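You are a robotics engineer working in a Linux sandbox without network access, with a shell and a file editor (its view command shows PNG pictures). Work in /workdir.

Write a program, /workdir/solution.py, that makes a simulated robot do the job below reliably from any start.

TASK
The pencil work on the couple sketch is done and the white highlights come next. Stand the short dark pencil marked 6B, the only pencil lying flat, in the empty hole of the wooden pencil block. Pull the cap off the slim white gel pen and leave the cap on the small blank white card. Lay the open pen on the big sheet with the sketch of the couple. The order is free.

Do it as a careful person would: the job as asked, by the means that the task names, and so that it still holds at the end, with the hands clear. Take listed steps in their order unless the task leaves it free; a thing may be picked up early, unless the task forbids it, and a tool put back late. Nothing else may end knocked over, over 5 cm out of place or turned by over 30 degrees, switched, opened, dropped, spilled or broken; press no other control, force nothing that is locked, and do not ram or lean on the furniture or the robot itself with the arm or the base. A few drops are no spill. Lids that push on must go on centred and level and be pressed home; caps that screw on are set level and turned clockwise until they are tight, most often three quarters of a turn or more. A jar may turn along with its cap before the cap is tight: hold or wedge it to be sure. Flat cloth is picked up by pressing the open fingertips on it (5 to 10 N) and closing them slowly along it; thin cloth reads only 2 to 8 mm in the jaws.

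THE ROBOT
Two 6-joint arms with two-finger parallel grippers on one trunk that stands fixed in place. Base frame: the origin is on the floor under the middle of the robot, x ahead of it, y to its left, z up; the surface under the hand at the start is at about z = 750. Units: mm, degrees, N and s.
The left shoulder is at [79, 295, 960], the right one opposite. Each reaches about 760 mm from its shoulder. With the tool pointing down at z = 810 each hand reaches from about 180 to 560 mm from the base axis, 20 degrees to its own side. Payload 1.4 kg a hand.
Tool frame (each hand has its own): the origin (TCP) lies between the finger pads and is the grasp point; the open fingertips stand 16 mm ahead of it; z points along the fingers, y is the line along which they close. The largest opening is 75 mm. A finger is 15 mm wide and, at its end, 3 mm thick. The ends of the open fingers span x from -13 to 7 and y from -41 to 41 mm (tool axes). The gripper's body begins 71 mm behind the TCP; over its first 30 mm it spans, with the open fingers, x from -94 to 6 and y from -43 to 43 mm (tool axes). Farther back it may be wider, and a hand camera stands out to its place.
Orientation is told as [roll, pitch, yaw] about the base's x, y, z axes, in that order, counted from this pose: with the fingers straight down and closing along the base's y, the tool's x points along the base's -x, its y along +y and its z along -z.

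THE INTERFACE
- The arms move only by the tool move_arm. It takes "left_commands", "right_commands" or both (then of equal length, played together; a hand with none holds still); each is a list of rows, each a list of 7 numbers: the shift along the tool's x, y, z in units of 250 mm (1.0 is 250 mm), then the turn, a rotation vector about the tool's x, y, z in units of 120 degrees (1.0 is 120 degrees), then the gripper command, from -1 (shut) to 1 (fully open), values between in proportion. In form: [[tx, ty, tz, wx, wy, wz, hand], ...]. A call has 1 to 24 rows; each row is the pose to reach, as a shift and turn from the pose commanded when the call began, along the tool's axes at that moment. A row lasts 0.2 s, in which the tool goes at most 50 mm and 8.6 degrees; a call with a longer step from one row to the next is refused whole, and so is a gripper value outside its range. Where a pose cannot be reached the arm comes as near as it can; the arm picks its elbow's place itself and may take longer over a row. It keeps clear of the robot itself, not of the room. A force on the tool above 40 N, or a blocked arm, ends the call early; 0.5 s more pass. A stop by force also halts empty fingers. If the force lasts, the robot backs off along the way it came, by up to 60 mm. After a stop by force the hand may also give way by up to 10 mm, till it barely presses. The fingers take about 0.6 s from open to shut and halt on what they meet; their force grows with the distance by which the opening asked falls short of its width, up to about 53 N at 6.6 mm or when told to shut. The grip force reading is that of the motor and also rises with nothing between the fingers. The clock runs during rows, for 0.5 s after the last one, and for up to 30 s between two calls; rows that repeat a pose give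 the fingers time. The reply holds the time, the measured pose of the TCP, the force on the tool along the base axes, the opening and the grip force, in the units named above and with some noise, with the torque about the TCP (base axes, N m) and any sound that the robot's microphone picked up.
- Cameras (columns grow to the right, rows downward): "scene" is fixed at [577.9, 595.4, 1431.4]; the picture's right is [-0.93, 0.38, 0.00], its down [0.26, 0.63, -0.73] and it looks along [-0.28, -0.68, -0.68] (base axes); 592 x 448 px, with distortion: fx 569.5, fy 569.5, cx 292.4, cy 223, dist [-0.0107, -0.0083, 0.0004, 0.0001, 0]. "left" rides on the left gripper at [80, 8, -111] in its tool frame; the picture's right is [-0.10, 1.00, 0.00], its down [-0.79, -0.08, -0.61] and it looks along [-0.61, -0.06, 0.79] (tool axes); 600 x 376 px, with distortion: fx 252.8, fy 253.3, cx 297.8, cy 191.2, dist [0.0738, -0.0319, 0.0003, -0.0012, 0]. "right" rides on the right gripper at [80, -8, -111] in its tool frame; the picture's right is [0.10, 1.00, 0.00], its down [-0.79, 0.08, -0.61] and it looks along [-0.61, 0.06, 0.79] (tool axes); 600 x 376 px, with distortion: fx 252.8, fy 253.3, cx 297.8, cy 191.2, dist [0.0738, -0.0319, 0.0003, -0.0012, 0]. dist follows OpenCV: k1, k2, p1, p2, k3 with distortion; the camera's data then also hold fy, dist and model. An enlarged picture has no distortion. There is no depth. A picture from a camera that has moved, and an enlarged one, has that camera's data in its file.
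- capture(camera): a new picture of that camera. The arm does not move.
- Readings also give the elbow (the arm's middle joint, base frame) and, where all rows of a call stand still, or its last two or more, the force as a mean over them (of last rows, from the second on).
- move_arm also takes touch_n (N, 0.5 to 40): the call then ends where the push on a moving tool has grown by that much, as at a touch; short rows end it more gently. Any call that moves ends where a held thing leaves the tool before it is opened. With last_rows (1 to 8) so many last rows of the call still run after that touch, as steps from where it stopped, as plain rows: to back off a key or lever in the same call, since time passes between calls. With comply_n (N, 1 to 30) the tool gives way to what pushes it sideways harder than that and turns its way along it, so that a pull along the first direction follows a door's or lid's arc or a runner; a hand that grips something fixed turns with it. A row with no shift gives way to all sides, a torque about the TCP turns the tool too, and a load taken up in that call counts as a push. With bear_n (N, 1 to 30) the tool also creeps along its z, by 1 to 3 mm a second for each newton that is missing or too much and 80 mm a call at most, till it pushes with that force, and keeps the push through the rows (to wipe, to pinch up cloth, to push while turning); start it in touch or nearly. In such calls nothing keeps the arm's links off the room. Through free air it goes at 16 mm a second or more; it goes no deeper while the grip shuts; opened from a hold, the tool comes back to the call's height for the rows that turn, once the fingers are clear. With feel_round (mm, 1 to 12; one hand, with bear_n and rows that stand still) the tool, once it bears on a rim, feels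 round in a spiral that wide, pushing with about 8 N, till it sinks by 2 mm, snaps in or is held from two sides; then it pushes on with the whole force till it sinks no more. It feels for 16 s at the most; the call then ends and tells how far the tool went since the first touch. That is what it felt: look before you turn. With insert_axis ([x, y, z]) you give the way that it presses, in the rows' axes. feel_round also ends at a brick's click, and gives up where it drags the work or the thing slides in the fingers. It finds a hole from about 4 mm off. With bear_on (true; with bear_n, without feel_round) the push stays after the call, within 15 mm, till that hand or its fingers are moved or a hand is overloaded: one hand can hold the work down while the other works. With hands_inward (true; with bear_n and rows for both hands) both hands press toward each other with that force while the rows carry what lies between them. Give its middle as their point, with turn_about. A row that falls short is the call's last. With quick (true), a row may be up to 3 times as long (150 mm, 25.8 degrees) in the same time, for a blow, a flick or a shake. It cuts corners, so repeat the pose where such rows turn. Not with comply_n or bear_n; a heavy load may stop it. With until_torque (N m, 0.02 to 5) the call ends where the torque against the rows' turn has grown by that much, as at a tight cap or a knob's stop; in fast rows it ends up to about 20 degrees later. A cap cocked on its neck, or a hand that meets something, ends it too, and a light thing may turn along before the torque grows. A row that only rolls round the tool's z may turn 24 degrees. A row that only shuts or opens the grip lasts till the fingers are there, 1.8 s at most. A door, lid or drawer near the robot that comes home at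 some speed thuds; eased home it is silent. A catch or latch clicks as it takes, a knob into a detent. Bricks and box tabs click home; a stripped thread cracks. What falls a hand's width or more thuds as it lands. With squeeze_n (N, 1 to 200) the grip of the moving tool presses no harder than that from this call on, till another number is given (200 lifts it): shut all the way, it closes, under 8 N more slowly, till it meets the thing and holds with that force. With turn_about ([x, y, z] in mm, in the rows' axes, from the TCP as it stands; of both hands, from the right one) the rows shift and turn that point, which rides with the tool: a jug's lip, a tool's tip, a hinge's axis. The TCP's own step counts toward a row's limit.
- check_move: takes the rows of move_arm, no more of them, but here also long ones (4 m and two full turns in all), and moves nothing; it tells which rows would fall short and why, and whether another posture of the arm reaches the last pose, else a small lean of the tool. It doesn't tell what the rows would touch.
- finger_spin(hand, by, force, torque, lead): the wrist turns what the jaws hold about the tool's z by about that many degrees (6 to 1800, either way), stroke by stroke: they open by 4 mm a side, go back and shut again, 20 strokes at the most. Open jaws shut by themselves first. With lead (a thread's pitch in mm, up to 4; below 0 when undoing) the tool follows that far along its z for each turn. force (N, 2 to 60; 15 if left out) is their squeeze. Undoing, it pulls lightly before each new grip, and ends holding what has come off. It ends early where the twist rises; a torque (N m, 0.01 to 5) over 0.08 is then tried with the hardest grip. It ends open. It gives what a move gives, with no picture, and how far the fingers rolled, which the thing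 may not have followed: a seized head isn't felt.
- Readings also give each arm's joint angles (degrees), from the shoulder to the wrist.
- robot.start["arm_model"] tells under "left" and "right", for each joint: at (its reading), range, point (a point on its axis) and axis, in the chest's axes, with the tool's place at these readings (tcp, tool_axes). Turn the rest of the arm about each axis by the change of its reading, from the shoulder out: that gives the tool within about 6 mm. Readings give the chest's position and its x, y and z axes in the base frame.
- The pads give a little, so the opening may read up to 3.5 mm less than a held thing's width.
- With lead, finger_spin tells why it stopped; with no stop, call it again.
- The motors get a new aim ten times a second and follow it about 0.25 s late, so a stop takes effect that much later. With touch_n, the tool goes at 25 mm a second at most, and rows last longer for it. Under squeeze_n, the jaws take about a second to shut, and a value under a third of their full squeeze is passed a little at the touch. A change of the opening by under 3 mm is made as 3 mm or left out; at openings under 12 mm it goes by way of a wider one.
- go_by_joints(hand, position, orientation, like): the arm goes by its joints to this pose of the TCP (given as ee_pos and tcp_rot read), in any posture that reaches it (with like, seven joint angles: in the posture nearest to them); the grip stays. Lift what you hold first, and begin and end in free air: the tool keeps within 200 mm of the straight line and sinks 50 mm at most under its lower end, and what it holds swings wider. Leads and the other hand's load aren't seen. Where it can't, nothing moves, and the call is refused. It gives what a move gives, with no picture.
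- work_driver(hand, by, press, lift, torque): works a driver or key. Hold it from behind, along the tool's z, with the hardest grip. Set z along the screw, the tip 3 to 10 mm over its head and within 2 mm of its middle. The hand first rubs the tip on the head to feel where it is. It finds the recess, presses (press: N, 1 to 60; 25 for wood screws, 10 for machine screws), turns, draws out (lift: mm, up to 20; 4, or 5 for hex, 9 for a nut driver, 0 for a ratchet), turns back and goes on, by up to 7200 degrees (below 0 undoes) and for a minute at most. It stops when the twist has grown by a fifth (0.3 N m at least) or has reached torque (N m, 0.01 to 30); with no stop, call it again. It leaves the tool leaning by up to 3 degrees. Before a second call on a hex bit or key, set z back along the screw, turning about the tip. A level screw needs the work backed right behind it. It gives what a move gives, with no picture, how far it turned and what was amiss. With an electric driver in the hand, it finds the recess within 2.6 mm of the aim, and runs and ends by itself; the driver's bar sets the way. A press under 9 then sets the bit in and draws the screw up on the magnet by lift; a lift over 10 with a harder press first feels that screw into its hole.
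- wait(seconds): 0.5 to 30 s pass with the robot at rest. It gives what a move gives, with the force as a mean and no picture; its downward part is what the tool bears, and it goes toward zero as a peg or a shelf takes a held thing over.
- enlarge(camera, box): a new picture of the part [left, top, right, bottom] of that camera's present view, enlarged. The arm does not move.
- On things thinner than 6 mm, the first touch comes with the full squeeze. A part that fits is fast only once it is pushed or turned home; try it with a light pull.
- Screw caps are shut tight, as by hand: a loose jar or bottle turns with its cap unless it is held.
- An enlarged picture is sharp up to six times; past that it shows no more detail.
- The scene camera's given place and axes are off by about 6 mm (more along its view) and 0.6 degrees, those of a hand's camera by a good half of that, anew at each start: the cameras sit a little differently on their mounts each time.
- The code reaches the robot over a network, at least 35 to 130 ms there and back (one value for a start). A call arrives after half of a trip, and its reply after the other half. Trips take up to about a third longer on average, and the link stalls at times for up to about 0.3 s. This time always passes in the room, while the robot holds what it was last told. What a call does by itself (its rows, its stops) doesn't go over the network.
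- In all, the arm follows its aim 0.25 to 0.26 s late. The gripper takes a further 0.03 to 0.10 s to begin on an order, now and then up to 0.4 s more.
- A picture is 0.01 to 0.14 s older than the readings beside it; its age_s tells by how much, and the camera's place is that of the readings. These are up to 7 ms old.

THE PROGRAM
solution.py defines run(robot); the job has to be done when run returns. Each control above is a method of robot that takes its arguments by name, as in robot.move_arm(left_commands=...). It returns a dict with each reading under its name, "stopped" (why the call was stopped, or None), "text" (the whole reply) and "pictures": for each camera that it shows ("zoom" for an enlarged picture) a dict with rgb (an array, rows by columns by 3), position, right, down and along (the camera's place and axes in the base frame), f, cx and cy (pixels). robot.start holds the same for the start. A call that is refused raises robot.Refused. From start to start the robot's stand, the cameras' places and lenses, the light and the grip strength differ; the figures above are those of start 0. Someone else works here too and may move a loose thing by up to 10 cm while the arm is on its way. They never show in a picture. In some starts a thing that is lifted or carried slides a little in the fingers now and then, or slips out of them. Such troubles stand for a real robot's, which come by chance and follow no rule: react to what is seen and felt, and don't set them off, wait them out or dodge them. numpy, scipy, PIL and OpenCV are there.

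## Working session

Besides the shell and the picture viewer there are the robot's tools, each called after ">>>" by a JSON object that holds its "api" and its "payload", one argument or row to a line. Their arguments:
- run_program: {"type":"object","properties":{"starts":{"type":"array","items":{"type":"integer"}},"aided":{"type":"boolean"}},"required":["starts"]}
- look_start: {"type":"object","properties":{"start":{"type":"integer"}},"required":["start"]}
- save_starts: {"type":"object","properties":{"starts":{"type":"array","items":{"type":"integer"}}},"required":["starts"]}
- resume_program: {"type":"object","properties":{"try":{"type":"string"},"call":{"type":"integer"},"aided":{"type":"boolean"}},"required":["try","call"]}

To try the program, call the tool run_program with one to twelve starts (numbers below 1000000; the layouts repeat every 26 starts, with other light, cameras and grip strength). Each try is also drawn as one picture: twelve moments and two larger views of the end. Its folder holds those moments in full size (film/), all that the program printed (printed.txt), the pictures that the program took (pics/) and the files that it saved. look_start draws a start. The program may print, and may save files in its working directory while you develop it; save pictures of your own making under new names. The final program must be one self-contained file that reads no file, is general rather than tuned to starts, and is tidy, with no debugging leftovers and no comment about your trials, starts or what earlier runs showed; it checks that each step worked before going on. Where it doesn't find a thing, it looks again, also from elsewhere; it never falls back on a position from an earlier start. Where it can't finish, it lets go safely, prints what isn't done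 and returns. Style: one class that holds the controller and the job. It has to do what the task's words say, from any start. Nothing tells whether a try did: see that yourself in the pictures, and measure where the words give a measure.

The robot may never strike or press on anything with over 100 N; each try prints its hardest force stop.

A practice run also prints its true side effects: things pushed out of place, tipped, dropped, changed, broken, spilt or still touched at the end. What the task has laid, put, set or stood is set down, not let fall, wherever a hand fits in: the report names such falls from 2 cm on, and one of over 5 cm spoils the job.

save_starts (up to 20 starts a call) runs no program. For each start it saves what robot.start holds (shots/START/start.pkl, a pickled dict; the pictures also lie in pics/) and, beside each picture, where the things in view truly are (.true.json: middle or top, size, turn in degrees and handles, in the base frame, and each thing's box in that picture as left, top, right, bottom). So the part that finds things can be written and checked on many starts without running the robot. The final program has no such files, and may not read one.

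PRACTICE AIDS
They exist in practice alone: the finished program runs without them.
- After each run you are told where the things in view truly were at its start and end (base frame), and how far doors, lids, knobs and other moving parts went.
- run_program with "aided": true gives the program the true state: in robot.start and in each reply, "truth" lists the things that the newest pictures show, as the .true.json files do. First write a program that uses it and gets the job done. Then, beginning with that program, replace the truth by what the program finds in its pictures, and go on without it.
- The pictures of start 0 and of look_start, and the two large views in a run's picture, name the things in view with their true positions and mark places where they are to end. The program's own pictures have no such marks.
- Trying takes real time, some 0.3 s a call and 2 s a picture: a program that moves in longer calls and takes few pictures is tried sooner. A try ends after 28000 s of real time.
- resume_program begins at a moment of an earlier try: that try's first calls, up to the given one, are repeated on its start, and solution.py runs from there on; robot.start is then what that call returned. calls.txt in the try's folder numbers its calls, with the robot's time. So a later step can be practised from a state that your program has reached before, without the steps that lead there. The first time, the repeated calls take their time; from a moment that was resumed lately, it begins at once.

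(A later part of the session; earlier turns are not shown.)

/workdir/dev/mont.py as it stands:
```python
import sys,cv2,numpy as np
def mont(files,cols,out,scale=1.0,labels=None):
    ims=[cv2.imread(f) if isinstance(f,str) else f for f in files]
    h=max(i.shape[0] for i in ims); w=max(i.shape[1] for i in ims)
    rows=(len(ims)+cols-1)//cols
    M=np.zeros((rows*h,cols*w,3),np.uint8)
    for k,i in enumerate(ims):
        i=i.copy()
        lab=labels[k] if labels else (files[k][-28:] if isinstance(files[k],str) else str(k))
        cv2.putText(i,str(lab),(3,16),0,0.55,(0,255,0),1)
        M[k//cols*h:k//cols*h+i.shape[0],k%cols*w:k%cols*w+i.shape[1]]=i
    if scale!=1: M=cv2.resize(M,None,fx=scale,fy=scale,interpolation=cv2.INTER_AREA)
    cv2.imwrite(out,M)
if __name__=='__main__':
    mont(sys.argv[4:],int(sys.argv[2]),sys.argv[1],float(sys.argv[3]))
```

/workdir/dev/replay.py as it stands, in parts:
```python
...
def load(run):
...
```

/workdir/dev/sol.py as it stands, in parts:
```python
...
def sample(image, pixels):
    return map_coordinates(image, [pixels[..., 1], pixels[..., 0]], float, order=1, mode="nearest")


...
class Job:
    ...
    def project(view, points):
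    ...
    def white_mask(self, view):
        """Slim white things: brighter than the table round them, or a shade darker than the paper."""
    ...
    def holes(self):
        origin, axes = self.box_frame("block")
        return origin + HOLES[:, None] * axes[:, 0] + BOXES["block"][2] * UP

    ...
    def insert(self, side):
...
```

```bash
cd /workdir/runs; grep -n -A60 "STEP" 011_start9/log.txt | grep -v "reg \|travel\|vantage" | cut -c1-260 | tail -50
```

```text
115:69 #37 STEP True
120-76 #38   white [351.4 198.5 755.5] 90.72 size 153.36 [11.7 13.1 13.9 11.5 10.5 10.2 10.2 10.1 10.  10.   9.9  9.7]
121-76 #38   white [-281.8  617.3  755.5] 131.11 size 20.76 [13.7 17.  14.7 16.7 10.3 18.7 20.5 19.3 16.9 20.  17.6 12.2]
122-76 #38   white [-275.8  484.1  755.5] 59.21 size 37.44 [ 4.3  8.5  9.6  9.6 11.4  8.3 11.3  9.6  8.6 10.3  7.   2.7]
123-76 #38 located capped pen [351.4 198.5 755.5] -89.28
124-76 #38 take capped pen (namespace(side='left', along=-42.0, way=1, lean=38.0, opening=36.0), namespace(side='right', along=61.0, way=-1, lean=38.0, opening=36.0))
128-89 #39   refit left capped pen slide 0.00 off -0.54 slant -0.00 173 154 [-5.  12.5]
130-89 #40   refit right capped pen slide -1.99 off 0.57 slant -0.01 179 154 [-21.    2.5]
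132-91 #41   refit left capped pen slide 0.00 off -0.48 slant 0.00 184 154 [-7.  21.5]
134-91 #42   refit right capped pen slide 0.00 off -0.34 slant -0.00 176 154 [-14.    6.5]
135-94 #42   down left -5.00 [1.4 0.3 7.5] [ 0.6 -0.4 -0.2] [0.9, -0.2, 1.6]
136-94 #42   down right -5.00 [-0.7  1.3 11.5] [ 0.5 -0.2  0.1] [-0.7, -1.1, 2.4]
137-94 #42   down left 0.00 [0.  0.3 2. ] [ 0.6 -0.4 -0.2] [-0.1, -0.5, 1.9]
138-94 #42   down right 0.00 [0.3 1.6 8.4] [ 0.6 -0.3  0.1] [0.0, -0.8, 2.0]
139-95 #42   down left 3.00 [ 0.1  0.2 -1.1] [ 0.6 -0.4 -0.2] [0.8, 0.0, 1.6]
140-95 #42   down right 3.00 [0.2 0.6 5.6] [ 0.5 -0.3  0. ] [-1.6, 0.0, 2.7]
141-96 #42   down left 6.00 [ 0.1 -0.2 -1.6] [ 0.5 -0.4 -0.2] [-2.6, 0.6, 6.1]
142-96 #42   down right 6.00 [-0.6 -0.3  1.9] [ 0.5 -0.2  0.1] [2.9, 3.4, 0.6]
143-97 #42   down left 9.00 [ 0.1 -0.3 -1.8] [ 0.3 -0.4 -0.1] [-1.3, 1.2, 7.4]
144-97 #42   down right 9.00 [-1.3  0.1 -1.6] [ 0.5 -0.2  0.1] [-0.1, 0.2, 1.6]
145-98 #42   down left 12.00 [ 0.1 -0.3 -2.2] [ 0.1 -0.4  0.1] [-2.1, 1.4, 11.0]
146-98 #42   down right 12.00 [-0.9 -0.2 -2.1] [ 0.5 -0.2  0.1] [0.4, -0.6, 3.2]
147-99 #42 gripped [(8.3, 53.3, array([-32.8,  -0.1,  25.7])), (12.0, 52.7, array([-47.8,  -0.9,  38.3]))]
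148-99 #42 touch left -1.99 sigma 1.86
149-99 #42 touch right -2.09 sigma 2.39
150-101 #42 pull offset [-40.  40.   0.] 28.00 30.00
151-103 #42 pull 0.00 -0.63 (782.0, [3.4, -0.2, 0.0], [-0.09, 0.0, -0.04], 8.1) (784.0, [-3.9, -6.8, 1.7], [0.01, 0.12, 0.13], 12.0)
152-104 #42 pull 3.00 2.03 (788.0, [1.7, -0.2, -2.9], [-0.11, -0.1, -0.08], 8.1) (788.0, [0.7, 2.7, -1.6], [0.16, 0.01, 0.05], 11.9)
153-106 #42 pull 6.00 5.04 (809.0, [-1.1, -5.2, -2.4], [-0.04, -0.11, -0.03], 8.1) (808.0, [-0.3, 4.9, -1.4], [0.16, -0.03, 0.06], 11.9)
154-107 #42 pull 9.00 7.05 (828.0, [-0.9, -7.1, -3.0], [-0.07, -0.13, -0.1], 8.1) (826.0, [0.6, 6.8, -1.8], [0.23, -0.02, 0.1], 11.9)
155-108 #42 pull 12.00 8.86 (845.0, [-1.2, -11.0, -2.2], [-0.06, -0.08, -0.08], 8.1) (844.0, [-2.3, 8.9, -1.6], [0.12, -0.07, 0.01], 11.9)
156-109 #42 pull 15.00 10.00 (862.0, [0.1, -11.9, -2.5], [-0.22, -0.21, -0.11], 8.1) (860.0, [2.0, 16.1, -1.7], [0.16, -0.03, 0.01], 11.9)
157-110 #42 pull 18.00 11.51 (877.0, [1.3, -14.3, -3.3], [-0.34, -0.13, -0.04], 8.1) (874.0, [0.6, 17.0, -1.8], [0.22, -0.13, 0.02], 11.9)
158-112 #42 CUT stopped in row 3 (right hand): the arm was blocked; the commanded pose is now the measured one ['heard: pop', 'stops so far: 1', 'stopped in row 3 (right hand): the arm was blocked; the commanded pose is now the measured one']
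159-118 #42   down left -5.00 [2.  0.4 6. ] [ 0.7 -0.8  0.2] [-1.4, 1.0, 2.1]
160-118 #42   down right -5.00 [ 0.9  1.6 15.4] [-0.  -0.6 -0.1] [-0.5, -0.8, 3.7]
161-118 #42   down left 0.00 [ 1.  -0.2  1.1] [ 0.8 -0.7  0.1] [-0.1, -0.4, 0.2]
162-118 #42   down right 0.00 [0.3 0.  9.3] [-0.1 -0.5 -0.1] [-0.2, 0.7, 2.0]
163-119 #42   down right 3.00 [0.9 0.3 8.7] [ 0.1 -0.7 -0.1] [-0.8, -1.0, 1.8]
164:123 #42 STEP False
```

```bash
cd /workdir/runs; for s in 10 11; do echo == $s; grep  "STEP\|pull\|CUT\|VIEW\|TRUTH [gp]\|NO \|NOT\|LOST\|anchor\|take\|set aside" 011_start$s/log.txt | cut -c1-220 | sed 's/namespace//g; s/array//g'; done
```

```text
== 10
25 #11 take pencil ((side='left', along=5.0, way=1, lean=-25.0, opening=36.0),)
66 #27 STEP True
72 #28 take capped pen ((side='left', along=-42.0, way=1, lean=38.0, opening=36.0), (side='right', along=61.0, way=-1, lean=38.0, opening=36.0))
96 #32 pull offset [-40.  40.   0.] 28.00 30.00
98 #32 pull 0.00 -1.72 (785.0, [2.7, -0.8, -1.9], [-0.08, -0.01, -0.03], 7.8) (786.0, [-2.3, -5.7, 1.1], [-0.04, 0.06, 0.12], 11.9)
99 #32 pull 3.00 0.88 (791.0, [1.3, -2.9, -3.2], [-0.01, -0.03, 0.03], 7.8) (790.0, [1.2, 4.1, -1.8], [0.08, -0.07, 0.01], 11.9)
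101 #32 pull 6.00 3.21 (814.0, [1.0, -6.1, -3.5], [0.01, 0.0, 0.02], 7.8) (812.0, [1.2, 7.2, -1.4], [0.12, 0.01, 0.06], 11.9)
102 #32 pull 9.00 5.10 (833.0, [1.1, -9.1, -2.5], [0.0, -0.07, 0.0], 7.8) (832.0, [0.8, 9.0, -1.4], [0.2, -0.01, 0.06], 11.9)
103 #32 pull 12.00 6.12 (852.0, [0.1, -10.3, -2.6], [0.01, -0.05, 0.01], 7.8) (850.0, [-0.6, 9.4, -1.5], [0.31, 0.08, 0.14], 11.9)
104 #32 pull 15.00 7.02 (868.0, [-0.5, -13.5, -2.4], [-0.11, -0.03, -0.02], 7.8) (866.0, [0.6, 15.0, -1.1], [0.32, 0.02, 0.08], 11.9)
106 #32 pull 18.00 172.79 (870.0, [-1.7, 1.2, -2.6], [-0.09, -0.08, -0.03], 7.8) (838.0, [-2.4, -4.5, -0.5], [0.08, 0.0, 0.0], 11.8)
106 #32 TRUTH gel pen [256.0, 252.0, 857.0] 98.00 106
106 #32 TRUTH pen cap [239.0, 18.0, 835.0] -110.00 65
108 #32 set aside right (kind='cap', centre=([256. ,  92. , 755.8]), axis=([-0., -1.,  0.]))
118 #32 STEP True
118 #32 set aside left (kind='pen', centre=([208. , 212. , 754.8]), axis=([-0., -1.,  0.]))
131 #32 TRUTH gel pen [215.0, 210.0, 755.0] -90.00 90
131 #32 TRUTH pen cap [268.0, 96.0, 757.0] 173.00 94
134 #33 VIEW pen [(kind='pen', centre=([209.2, 213.5, 755.5]), axis=([-0., -1., -0.])), (kind='cap', centre=([261.5,  92.2, 755.5]), axis=([0.1, 1. , 0. ]))]
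137 #34 VIEW pen [(kind='pen', centre=([209.7, 213. , 755.5]), axis=([-0., -1., -0.]))]
146 #35 VIEW pen [(kind='pen', centre=([210.1, 212.5, 755.5]), axis=([-0., -1., -0.]))]
148 #36 VIEW pen [(kind='pen', centre=([210. , 212.2, 755.5]), axis=([ 0., -1., -0.])), (kind='cap', centre=([262.6,  92.3, 755.5]), axis=([0.1, 1. , 0. ]))]
156 #37 take cap ((side='left', along=0.0, way=-1, lean=32.0, opening=36.0),)
183 #39 TRUTH gel pen [215.0, 210.0, 755.0] -90.00 90
183 #39 TRUTH pen cap [475.0, 41.0, 757.0] -120.00 94
188 #40 VIEW cap [(kind='pen', centre=([210.6, 212.6, 755.5]), axis=([-0., -1., -0.]))]
190 #41 VIEW cap [(kind='pen', centre=([210.2, 212.8, 755.5]), axis=([-0., -1., -0.]))]
201 #42 VIEW cap []
203 #43 VIEW cap []
212 #44 take pen ((side='left', along=0.0, way=1, lean=32.0, opening=36.0),)
223 #46 CUT stopped in row 1 (left hand): the force on the tool passed its limit at 40 N (the readings are from after the stop); the commanded pose is now the measured one ['stops so far: 1, the hardest at 40 N', 'stoppe
226 #46 anchored left [-0.1 -0.2  0.   0.   0.   0.1]
234 #46 TRUTH gel pen [300.0, 274.0, 757.0] -75.00 90
234 #46 TRUTH pen cap [475.0, 41.0, 757.0] -120.00 94
242 #47 VIEW pen []
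243 #48 VIEW pen []
254 #49 VIEW pen [(kind='pen', centre=([294.6, 277.3, 755.5]), axis=([ 0.3, -1. , -0. ]))]
256 #50 VIEW pen []
303 #61 NOT FOUND ('cap',)
303 #61 STEP False
311 #62 take pen ((side='left', along=0.0, way=-1, lean=10.0, opening=36.0),)
318 #63 STEP False
361 #74 NOT FOUND ('cap',)
361 #74 STEP False
== 11
24 #10 take pencil ((side='right', along=5.0, way=1, lean=-25.0, opening=36.0),)
82 #34 STEP True
88 #35 take capped pen ((side='left', along=-42.0, way=1, lean=38.0, opening=36.0), (side='right', along=61.0, way=-1, lean=38.0, opening=36.0))
114 #39 pull offset [-40.  40.   0.] 28.00 30.00
116 #39 pull 0.00 0.79 (781.0, [3.2, -1.2, -1.8], [-0.03, -0.01, 0.04], 7.6) (781.0, [2.9, 2.7, -1.8], [-0.01, 0.05, 0.02], 11.8)
117 #39 pull 3.00 3.88 (786.0, [1.6, -3.4, -2.6], [0.0, -0.03, 0.04], 7.6) (786.0, [3.2, 6.6, -2.7], [0.14, -0.08, -0.01], 11.8)
118 #39 pull 6.00 6.73 (804.0, [2.7, -5.9, -2.4], [-0.05, -0.01, 0.07], 7.6) (804.0, [0.8, 6.4, -1.8], [0.1, -0.14, -0.04], 11.8)
120 #39 pull 9.00 8.78 (820.0, [-0.3, -7.3, -1.0], [-0.15, 0.0, 0.07], 7.6) (819.0, [0.0, 8.9, -1.5], [0.24, -0.11, 0.03], 11.8)
121 #39 pull 12.00 10.23 (837.0, [-0.2, -11.1, -1.7], [-0.14, -0.01, 0.0], 7.6) (836.0, [2.0, 10.8, -2.1], [0.27, -0.14, 0.11], 11.8)
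122 #39 pull 15.00 11.47 (852.0, [0.3, -13.5, -1.3], [-0.2, -0.02, -0.04], 7.6) (851.0, [1.8, 14.4, -1.4], [0.31, -0.16, 0.07], 11.8)
123 #39 pull 18.00 165.00 (847.0, [0.6, -0.2, -2.1], [-0.08, 0.04, 0.03], 8.0) (830.0, [1.0, 1.8, -0.3], [0.06, 0.0, 0.07], 11.8)
123 #39 TRUTH gel pen [295.0, 205.0, 834.0] 106.00 105
123 #39 TRUTH pen cap [281.0, -18.0, 827.0] -116.00 68
125 #39 set aside right (kind='cap', centre=([280. ,  32. , 755.8]), axis=([-0., -1.,  0.]))
136 #39 STEP True
136 #39 set aside left (kind='pen', centre=([340. ,  80. , 754.8]), axis=([ 0.5, -0.9,  0. ]))
148 #39 TRUTH gel pen [347.0, 83.0, 755.0] -59.00 90
148 #39 TRUTH pen cap [290.0, 39.0, 757.0] 173.00 92
151 #40 VIEW pen [(kind='pen', centre=([342.3,  79.3, 755.5]), axis=([ 0.5, -0.9, -0. ])), (kind='cap', centre=([283.5,  28.6, 755.5]), axis=([0.1, 1. , 0. ]))]
153 #41 VIEW pen [(kind='pen', centre=([342.8,  78.8, 755.5]), axis=([ 0.5, -0.9, -0. ])), (kind='cap', centre=([284.4,  29.6, 755.5]), axis=([0.1, 1. , 0. ]))]
161 #42 VIEW pen [(kind='pen', centre=([342.5,  79.8, 755.5]), axis=([ 0.5, -0.9, -0. ])), (kind='cap', centre=([284.7,  29.9, 755.5]), axis=([0.1, 1. , 0. ]))]
168 #43 VIEW pen [(kind='pen', centre=([343.3,  78.4, 755.5]), axis=([ 0.5, -0.9, -0. ])), (kind='cap', centre=([284.9,  29. , 755.5]), axis=([0.1, 1. , 0. ]))]
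177 #44 take cap ((side='left', along=0.0, way=-1, lean=32.0, opening=36.0),)
204 #46 TRUTH gel pen [347.0, 83.0, 755.0] -59.00 90
204 #46 TRUTH pen cap [524.0, -7.0, 757.0] -124.00 92
212 #47 VIEW cap []
214 #48 VIEW cap []
225 #49 VIEW cap []
228 #50 VIEW cap []
231 #51 take pen ((side='left', along=0.0, way=1, lean=32.0, opening=36.0),)
253 #53 TRUTH gel pen [351.0, 222.0, 757.0] 46.00 90
253 #53 TRUTH pen cap [524.0, -7.0, 757.0] -124.00 92
256 #54 VIEW pen []
257 #55 VIEW pen []
264 #56 VIEW pen []
267 #57 VIEW pen []
313 #69 NOT FOUND ('cap',)
313 #69 STEP False
321 #70 take pen ((side='left', along=0.0, way=1, lean=32.0, opening=36.0),)
328 #72 STEP False
369 #84 NOT FOUND ('cap',)
369 #84 STEP False
```

```bash
cd /workdir/runs; grep -A22 "^212 #44 take" 011_start10/log.txt | cut -c1-330; python3 ../dev/mont.py /tmp/m.png 3 1 011_start10/v04[0-3]_*.png 011_start10/v04[5-9]_*.png 011_start10/v050_*.png 011_start10/v06[23]_*.png
```

```text
212 #44 take pen (namespace(side='left', along=0.0, way=1, lean=32.0, opening=36.0),)
212 #44 travel left route 0 to [209.9 212.2 812.5] [ 13.1 -13.9 155.9  31.6  60.2 -74.7] needed [27.  16.9]
216 #45 reg left {'sheet': 0.38} cost 0.85 d [ 0.1 -0.   0. ]
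216 #45   refit left pen slide 0.00 off -0.03 slant 0.00 128 129 [21. -2.]
218 #46 reg left {'sheet': 0.37} cost 1.79 d [ 0.3 -0.   0.1]
218 #46   refit left pen slide 0.00 off -0.06 slant -0.00 150 149 [-2. -3.]
219 #46   down left -5.00 [-0.9  0.1  6.9] [ 0.3 -0.2  0.1] [0.1, 0.3, 3.1]
220 #46   down left 0.00 [ 0.5 -0.1  1.9] [ 0.3 -0.2  0.1] [0.2, -0.8, 0.8]
221 #46   down left 3.00 [ 0.  -0.2 -0.4] [ 0.3 -0.1  0.1] [-1.4, 0.9, 6.1]
222 #46   down left 6.00 [-0.1 -0.3 -0.6] [ 0.3 -0.   0.1] [-3.4, 2.3, 16.3]
222 #46   down left 9.00 [-0.3 -0.5 -0.8] [-0.   0.2  0.1] [-4.9, 4.5, 24.5]
223 #46 CUT stopped in row 1 (left hand): the force on the tool passed its limit at 40 N (the readings are from after the stop); the commanded pose is now the measured one ['stops so far: 1, the hardest at 40 N', 'stopped in row 1 (left hand): the force on the tool passed its limit at 40 N (the readings are from after the stop);
223 #46 gripped [(11.3, 0.0, array([1. , 0.3, 0.8]))]
223 #46 touch left -0.12 sigma 1.53
226 #46 anchored left [-0.1 -0.2  0.   0.   0.   0.1]
226 #46 travel left route 0 to [294.3 277.1 787.5] [ -6.4   7.9 143.8  24.7  60.  -80. ] needed [26.5 15.9]
229 #46   down left -5.00 [ 4.6 -0.3  7.9] [ 0.  -0.4  0. ] [-0.4, 0.2, 2.5]
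230 #46   down left 0.00 [ 1.8 -0.6  2.8] [ 0.  -0.4  0. ] [-0.4, 1.6, 3.0]
234 #46 TRUTH gel pen [300.0, 274.0, 757.0] -75.00 90
234 #46 TRUTH pen cap [475.0, 41.0, 757.0] -120.00 94
234 #46 vantage left [ -3.2  -9.2 281.2] 1.84
234 #46 travel left route 3 to [329.6 318.  895.1] [-25.4 -19.8 151.5  23.2  68.7 101.8] needed [27. 27.]
242 #47 reg left {'card': 0.52} cost 1.22 d [0.5 0.  0.2]
```

View /tmp/m.png

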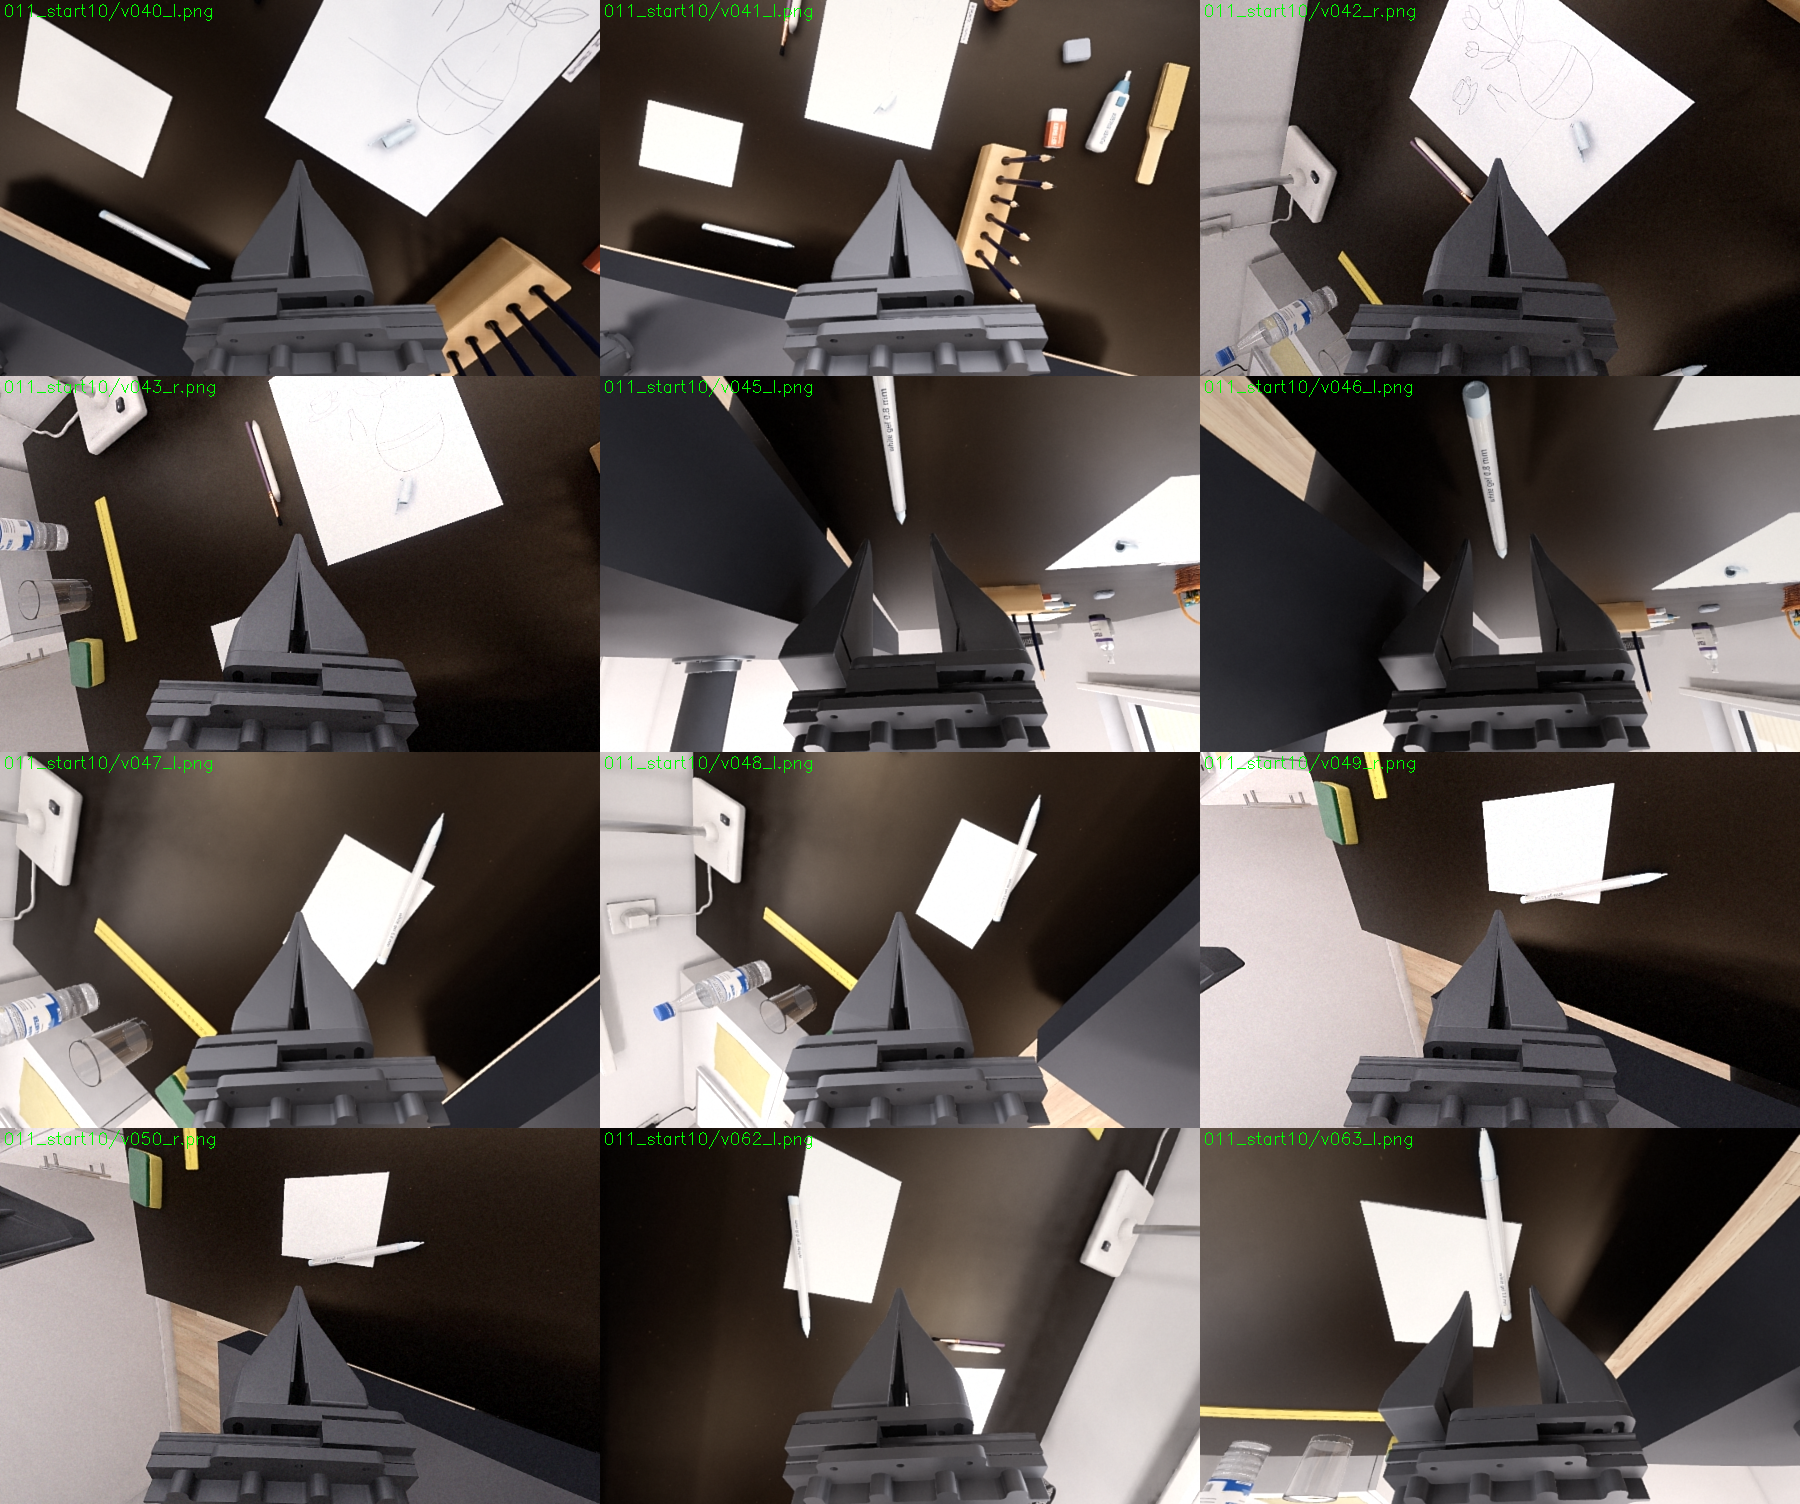

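```bash
cd /workdir/dev; cat > /tmp/t1.py <<'E'
import sys; sys.path.insert(0,'/workdir/dev')
from replay import *
tiles=[]
for run,ns,c in (('011_start10',(40,41,42,43),(475,41,756)),('011_start11',(47,48,49,50),(524,-7,756)),('011_start10',(47,49,62,63),(300,274,757)),('011_start11',(54,56,71,72),(351,222,757))):
    job,get=load(run)
    row=[]
    for n in ns:
        v=get(n); p=job.project(v,np.array(c,float)); 
        s=45 if c[0]>400 else 90
        def crop(im): return cv2.resize(cv2.getRectSubPix(im,(2*s,2*s),tuple(map(float,p))),(220,220),interpolation=cv2.INTER_NEAREST)
        m=job.white_mask(v).astype(np.uint8)*255
        a=np.clip((crop(v.rgb).astype(float)-155)*2.55,0,255).astype(np.uint8)[...,::-1]
        row+= [a, cv2.cvtColor(crop(m),cv2.COLOR_GRAY2BGR)]
    tiles.append(np.hstack(row))
cv2.imwrite('/tmp/m.png',np.vstack(tiles))
job,get=load('011_start10')
for n in range(14,22):
    v=get(n); print(n,v.camera,v.lens.focal,v.rgb.mean(),np.percentile(v.rgb,99), sample(v.light,job.project(v,job.holes()[3:4]+(14,0,0))))
E
python3 /tmp/t1.py
```

```text
14 left [252.8 253.3] 140.23028959810875 255.0 [195.54125138]
15 right [252.8 253.3] 96.1559278959811 255.0 [222.25160858]
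16 left [649.8 649.8] 138.34440907751252 255.0 [80.68895708]
17 right [1525.8 1525.8] 124.74010757441792 234.0 [216.51904536]
18 left [252.8 253.3] 133.12537234042554 255.0 [182.29066147]
19 right [252.8 253.3] 91.97858451536644 255.0 [224.07135413]
20 left [556.3 556.3] 123.5300117889773 247.0 [71.9290504]
21 right [1534.4 1534.4] 97.4960271146478 229.0 [184.18324366]
```

View /tmp/m.png

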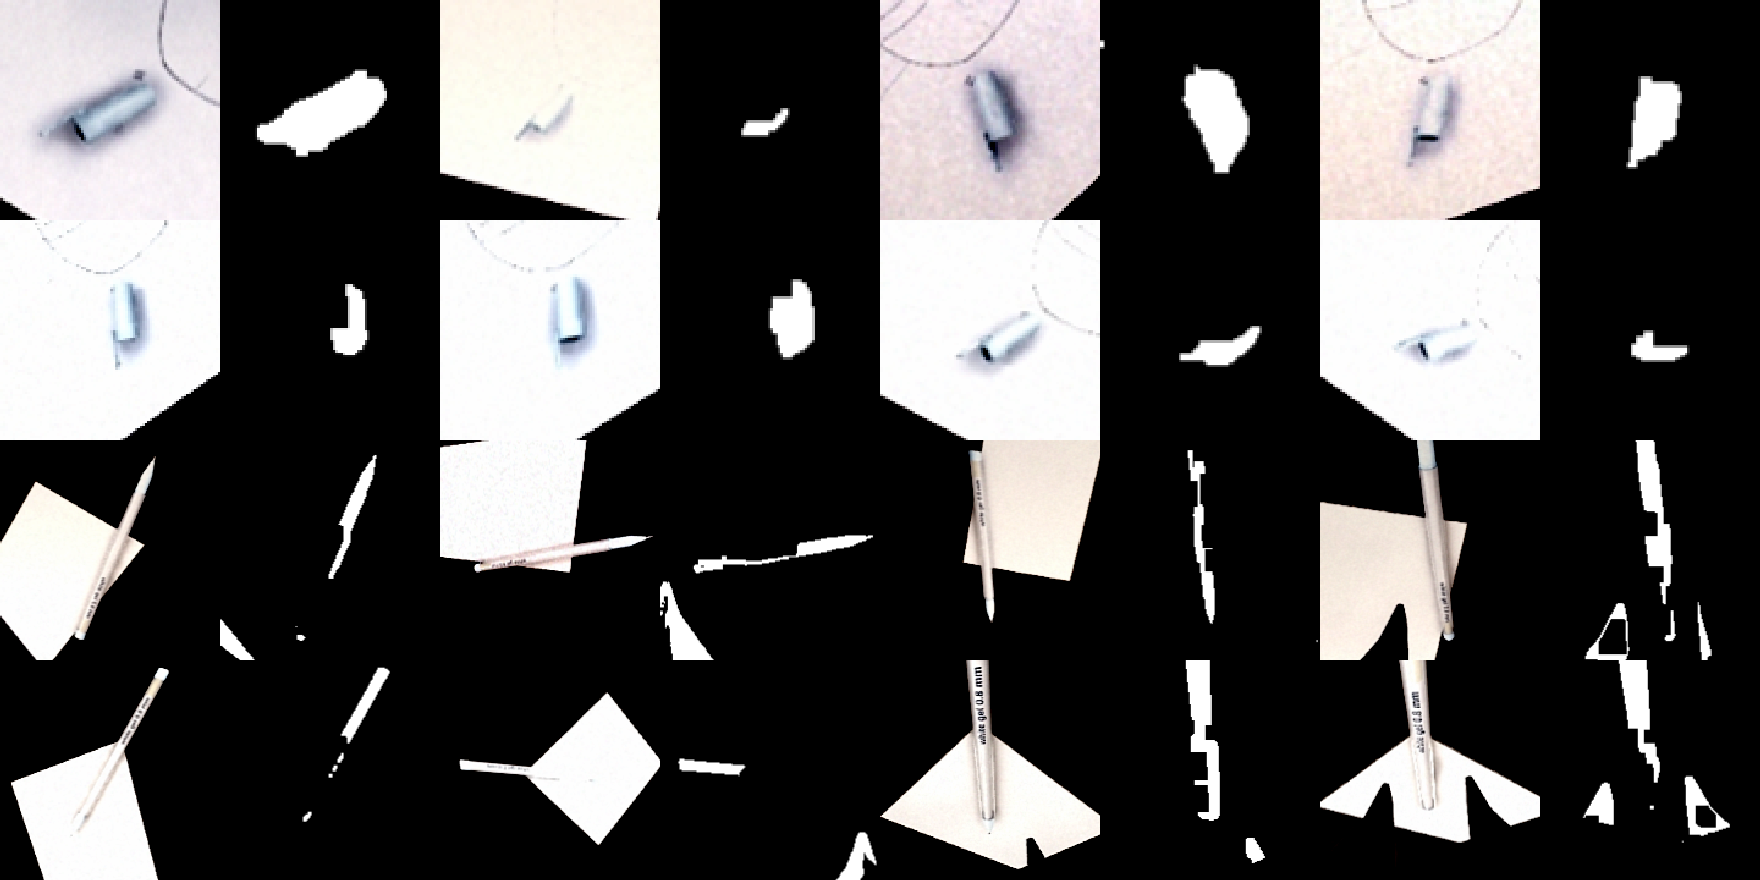

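```bash
cd /workdir/runs; ls 008_start0/v*.png | tail -14 | tr '\n' ' '; tail -40 008_start0/log.txt | grep -v down | cut -c1-150; python3 ../dev/mont.py /tmp/m.png 3 1 $(ls 008_start0/v*.png | tail -9)
```

```text
008_start0/v108_l.png 008_start0/v109_l.png 008_start0/v110_r.png 008_start0/v111_l.png 008_start0/v112_r.png 008_start0/v113_l.png 008_start0/v114_l.png 008_start0/v115_l.png 008_start0/v116_l.png 008_start0/v117_l.png 008_start0/v118_l.png 008_start0/v119_l.png 008_start0/v120_l.png 008_start0/v121_l.png 266 #113 reg left {'sheet': 0.76, 'block': 0.64} cost 4.03 d [-0.2  0.5 -0.5]
266 #113 paper sheet 24 24 -40.14
274 #113 vantage left [-45.4 127.4 246.9] 1.10
274 #113 travel left route 0 to [566.6 160.4 863.8] [ 21.1  56.4  47.4  71.3  95.4 -90.5] needed [27.  22.8]
277 #114 reg left {'sheet': 0.64} cost 34.49 d [ 1.1 -0.4 -0.7]
277 #115 STEP pen True
277 #115 vantage left [ 30.7   7.2 261.6] 1.78
277 #115 travel left route 0 to [403.3  28.1 872.3] [22.  55.5 56.3 79.5 58.5 42.4] needed [27. 27.]
284 #116 reg left {'block': 0.93} cost 1.10 d [ 0.3  0.2 -0.3]
284 #116   white cap [338.8  58.3 755.5] -111.36 size 44.45 [ 9.8 10.5 10.8 10.8 11.2 11.3 13.4 14.1  5.8  4.6  4.8  4.5]
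284 #116 located cap [338.8  58.3 755.5] -111.36
284 #116 take cap (namespace(side='left', along=8.0, way=-1, lean=10.0, opening=36.0),)
284 #116 travel left route 0 to [335.9  50.8 810.6] [ 39.3  31.2 100.8  55.  100.2 109.8] needed [27. 27.]
287 #117 reg left {'sheet': 0.46} cost 24.90 d [0.4 1.7 0.4]
287 #117   refit left cap slide -8.45 off -0.62 slant 0.00 50 45 [[ 2.4 -8.4]]
289 #118 reg left {'sheet': 0.36} cost 8.36 d [ 0.1  0.2 -0. ]
289 #118   refit left cap slide -0.86 off 1.25 slant 0.00 51 45 [[ 2.9 -0.9]]
295 #118 gripped [(12.9, 52.9, array([-7.7,  0.3,  1.9]))]
295 #118 touch left 0.27 sigma 1.57
296 #118 travel left route 0 to [390.5 373.6 785.6] [-12.4  29.  112.2  33.   92.    4.4] needed [23.7 27. ]
300 #119 reg left {'card': 0.79, 'sheet': 0.39} cost 29.59 d [-0.3 -0.8  0. ]
300 #119 paper card 25 26 -29.61
307 #119 vantage left [-23.8  -4.8 245.7] 1.84
307 #119 travel left route 0 to [331.6 341.5 855.6] [ 10.   31.1 102.5  73.8 107.8 -68. ] needed [27. 27.]
311 #120 reg left {'card': 1.0} cost 6.93 d [0.1 0.6 0.2]
311 #121 STEP cap True
311 #121 travel left route 0 to [ 318.7  368.3 1014.7] [-15.  -8. 102.  70.  90.   0.] needed [27. 27.]
```

View /tmp/m.png

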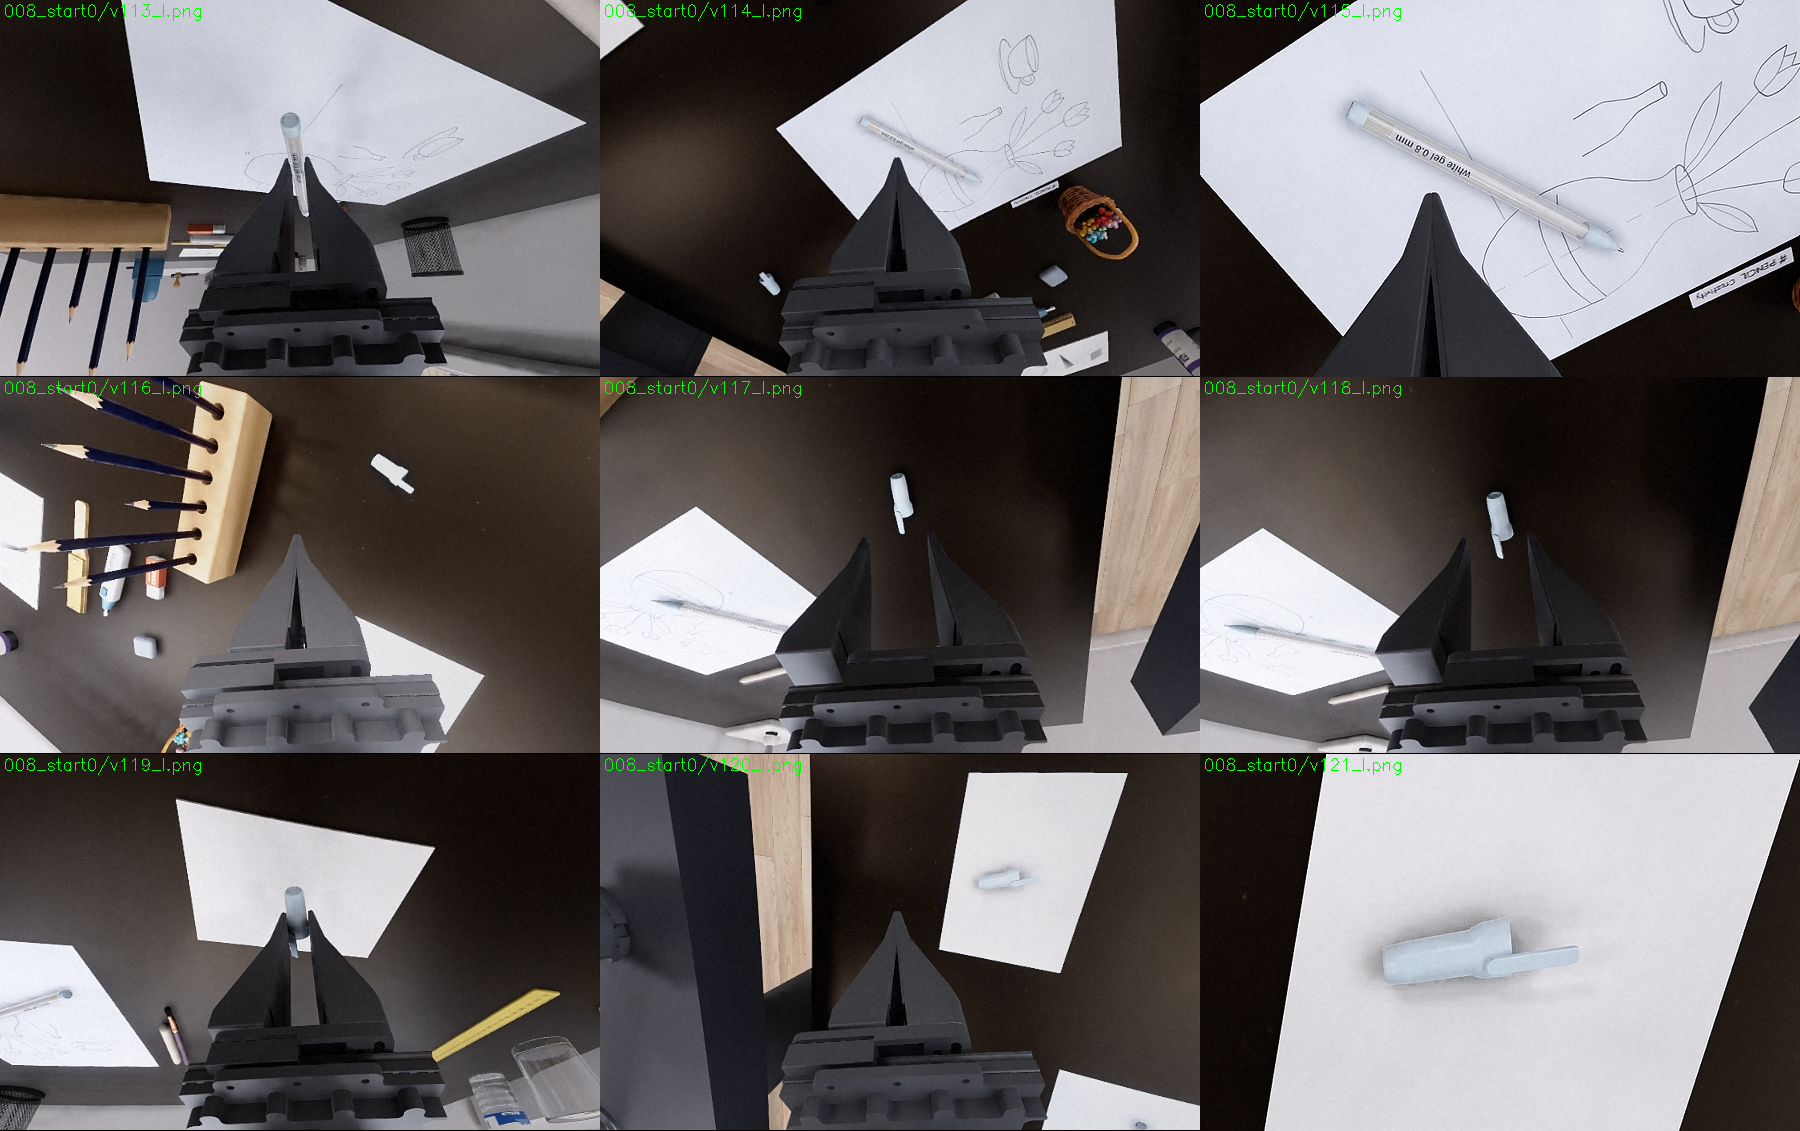

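```bash
cd /workdir/runs; ls 011_start11 | grep -v "^v[0-9]"; ls 003_start0 | head; cat > /tmp/t2.py <<'E'
import pickle,sys,numpy as np
for r in ('011_start11','011_start10','008_start0'):
    shots,start=pickle.load(open(f'/workdir/runs/{r}/shots.pkl','rb'))
    print(r, [k for k in shots[5][2].keys() if 'tru' in k])
    last=-99
    for s in shots:
        t=s[2].get('truth')
        if t and s[2]['t']>last+14:
            p=sorted([(x['centre'][0],x.get('yaw'),x.get('tilt')) for x in t if x['name']=='drawing pencil' and x['size'][0]>130])
            if len(p)>=4: print(round(s[2]['t']),p); last=s[2]['t']
E
python3 /tmp/t2.py | cut -c1-150 | head -60
```

```text
calls.txt
film
film.png
log.txt
pics
printed.txt
shots.pkl
solution.py
calls.txt
film
film.png
log.pkl
pics
printed.txt
solution.py
011_start11 ['truth']
0 [(340.0, 11.0, 90), (368.0, -7.0, 90), (396.0, -12.0, 90), (452.0, -1.0, 90), (480.0, -1.0, 90)]
15 [(340.0, 11.0, 90), (368.0, -7.0, 90), (396.0, -12.0, 90), (452.0, -1.0, 90), (480.0, -1.0, 90)]
51 [(340.0, 11.0, 90), (368.0, -7.0, 90), (396.0, -12.0, 90), (452.0, -1.0, 90), (480.0, -1.0, 90)]
66 [(340.0, 16.0, 90), (368.0, 12.0, 90), (396.0, 9.0, 90), (452.0, 12.0, 90), (480.0, 12.0, 90)]
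82 [(341.0, 3.0, 90), (369.0, 5.0, 90), (397.0, 14.0, 90), (453.0, 10.0, 90), (481.0, 15.0, 90)]
101 [(341.0, 3.0, 90), (369.0, 5.0, 90), (397.0, 14.0, 90), (453.0, 10.0, 90), (481.0, 15.0, 90)]
151 [(341.0, 3.0, 90), (369.0, 5.0, 90), (397.0, 14.0, 90), (453.0, 10.0, 90), (481.0, 15.0, 90)]
168 [(341.0, 3.0, 90), (369.0, 5.0, 90), (397.0, 14.0, 90), (453.0, 10.0, 90), (481.0, 15.0, 90)]
183 [(341.0, 3.0, 90), (369.0, 5.0, 90), (397.0, 14.0, 90), (453.0, 10.0, 90), (481.0, 15.0, 90)]
212 [(341.0, 3.0, 90), (369.0, 5.0, 90), (397.0, 14.0, 90), (453.0, 10.0, 90), (481.0, 15.0, 90)]
228 [(341.0, 3.0, 90), (369.0, 5.0, 90), (397.0, 14.0, 90), (453.0, 10.0, 90), (481.0, 15.0, 90)]
256 [(341.0, 3.0, 90), (369.0, 5.0, 90), (397.0, 14.0, 90), (453.0, 10.0, 90), (481.0, 15.0, 90)]
277 [(369.0, 5.0, 90), (397.0, 14.0, 90), (453.0, 10.0, 90), (481.0, 15.0, 90)]
293 [(341.0, 3.0, 90), (369.0, 5.0, 90), (397.0, 14.0, 90), (453.0, 10.0, 90), (481.0, 15.0, 90)]
310 [(341.0, 3.0, 90), (369.0, 5.0, 90), (397.0, 14.0, 90), (453.0, 10.0, 90), (481.0, 15.0, 90)]
325 [(341.0, 3.0, 90), (369.0, 5.0, 90), (397.0, 14.0, 90), (453.0, 10.0, 90), (481.0, 15.0, 90)]
348 [(341.0, 3.0, 90), (369.0, 5.0, 90), (397.0, 14.0, 90), (453.0, 10.0, 90), (481.0, 15.0, 90)]
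363 [(341.0, 3.0, 90), (369.0, 5.0, 90), (397.0, 14.0, 90), (453.0, 10.0, 90), (481.0, 15.0, 90)]
011_start10 ['truth']
0 [(290.0, 11.0, 90), (318.0, -7.0, 90), (346.0, -12.0, 90), (402.0, -1.0, 90), (430.0, -1.0, 90)]
16 [(290.0, 11.0, 90), (318.0, -7.0, 90), (346.0, -12.0, 90), (402.0, -1.0, 90), (430.0, -1.0, 90)]
44 [(290.0, 11.0, 90), (318.0, -7.0, 90), (346.0, -12.0, 90), (402.0, -1.0, 90), (430.0, -1.0, 90)]
66 [(290.0, 14.0, 90), (318.0, 9.0, 90), (346.0, 4.0, 90), (402.0, 7.0, 90), (430.0, 8.0, 90)]
84 [(290.0, 14.0, 90), (318.0, 9.0, 90), (346.0, 4.0, 90), (402.0, 7.0, 90), (430.0, 8.0, 90)]
134 [(290.0, 14.0, 90), (318.0, 9.0, 90), (346.0, 4.0, 90), (402.0, 7.0, 90), (430.0, 8.0, 90)]
148 [(290.0, 14.0, 90), (318.0, 9.0, 90), (346.0, 4.0, 90), (402.0, 7.0, 90), (430.0, 8.0, 90)]
163 [(290.0, 14.0, 90), (318.0, 9.0, 90), (346.0, 4.0, 90), (402.0, 7.0, 90), (430.0, 8.0, 90)]
188 [(318.0, 9.0, 90), (346.0, 4.0, 90), (402.0, 7.0, 90), (430.0, 8.0, 90)]
203 [(290.0, 14.0, 90), (318.0, 9.0, 90), (346.0, 4.0, 90), (402.0, 7.0, 90), (430.0, 8.0, 90)]
218 [(318.0, 9.0, 90), (346.0, 4.0, 90), (402.0, 7.0, 90), (430.0, 8.0, 90)]
242 [(290.0, 14.0, 90), (318.0, 9.0, 90), (346.0, 4.0, 90), (402.0, 7.0, 90), (430.0, 8.0, 90)]
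272 [(290.0, 14.0, 90), (318.0, 9.0, 90), (346.0, 4.0, 90), (402.0, 7.0, 90), (430.0, 8.0, 90)]
289 [(290.0, 14.0, 90), (318.0, 9.0, 90), (346.0, 4.0, 90), (402.0, 7.0, 90), (430.0, 8.0, 90)]
303 [(290.0, 14.0, 90), (318.0, 9.0, 90), (346.0, 4.0, 90), (402.0, 7.0, 90), (430.0, 8.0, 90)]
317 [(290.0, 14.0, 90), (318.0, 9.0, 90), (346.0, 4.0, 90), (402.0, 7.0, 90), (430.0, 8.0, 90)]
331 [(290.0, 14.0, 90), (318.0, 9.0, 90), (346.0, 4.0, 90), (402.0, 7.0, 90), (430.0, 8.0, 90)]
347 [(290.0, 14.0, 90), (318.0, 9.0, 90), (346.0, 4.0, 90), (402.0, 7.0, 90), (430.0, 8.0, 90)]
361 [(290.0, 14.0, 90), (318.0, 9.0, 90), (346.0, 4.0, 90), (402.0, 7.0, 90), (430.0, 8.0, 90)]
008_start0 ['truth']
0 [(340.0, 11.0, 90), (368.0, -7.0, 90), (396.0, -12.0, 90), (452.0, -1.0, 90), (480.0, -1.0, 90)]
15 [(340.0, 11.0, 90), (368.0, -7.0, 90), (396.0, -12.0, 90), (452.0, -1.0, 90), (480.0, -1.0, 90)]
44 [(340.0, 11.0, 90), (368.0, -7.0, 90), (396.0, -12.0, 90), (452.0, -1.0, 90), (480.0, -1.0, 90)]
60 [(340.0, -3.0, 90), (368.0, -6.0, 90), (396.0, 1.0, 90), (452.0, 8.0, 90), (480.0, 11.0, 90)]
77 [(339.0, 22.0, 90), (367.0, 15.0, 90), (395.0, 13.0, 90), (451.0, 9.0, 90), (479.0, -8.0, 90)]
94 [(338.0, 8.0, 90), (366.0, 2.0, 90), (394.0, 11.0, 90), (450.0, 9.0, 90), (478.0, 7.0, 90)]
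110 [(337.0, -11.0, 90), (365.0, -17.0, 90), (393.0, -18.0, 90), (449.0, -16.0, 90), (477.0, 9.0, 90)]
124 [(337.0, 5.0, 90), (365.0, 13.0, 90), (393.0, 6.0, 90), (449.0, 7.0, 90), (477.0, 12.0, 90)]
142 [(337.0, 29.0, 90), (365.0, 32.0, 90), (393.0, 40.0, 90), (449.0, 51.0, 90), (477.0, 45.0, 90)]
160 [(337.0, 2.0, 90), (365.0, 6.0, 90), (393.0, 7.0, 90), (449.0, 9.0, 90), (477.0, 7.0, 90)]
176 [(336.0, -10.0, 90), (364.0, -24.0, 90), (392.0, -24.0, 90), (448.0, -20.0, 90), (476.0, -4.0, 90)]
200 [(336.0, 18.0, 90), (364.0, 14.0, 90), (392.0, 14.0, 90), (448.0, 21.0, 90), (476.0, 8.0, 90)]
224 [(336.0, 18.0, 90), (364.0, 14.0, 90), (392.0, 14.0, 90), (448.0, 21.0, 90), (476.0, 8.0, 90)]
284 [(364.0, 14.0, 90), (392.0, 14.0, 90), (448.0, 21.0, 90), (476.0, 8.0, 90)]
300 [(364.0, 14.0, 90), (392.0, 14.0, 90), (448.0, 21.0, 90), (476.0, 8.0, 90)]
```

```bash
cd /workdir; grep -n " 14[123]\.[0-9]\| 14[123] " runs/008_start0/calls.txt | cut -c1-120 | head; head -3 runs/008_start0/calls.txt | cut -c1-200; printf 'def run(robot):\n    robot.wait(seconds=0.5)\n' > solution.py
```

```text
199:199 141.9 s move_arm
200:200 142.0 s capture
201:201 142.2 s capture
202:202 142.5 s enlarge
203:203 142.6 s enlarge
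204:204 142.7 s capture
205:205 143.5 s move_arm
1 1.6 s move_arm
2 2.4 s move_arm
3 4.4 s move_arm
```

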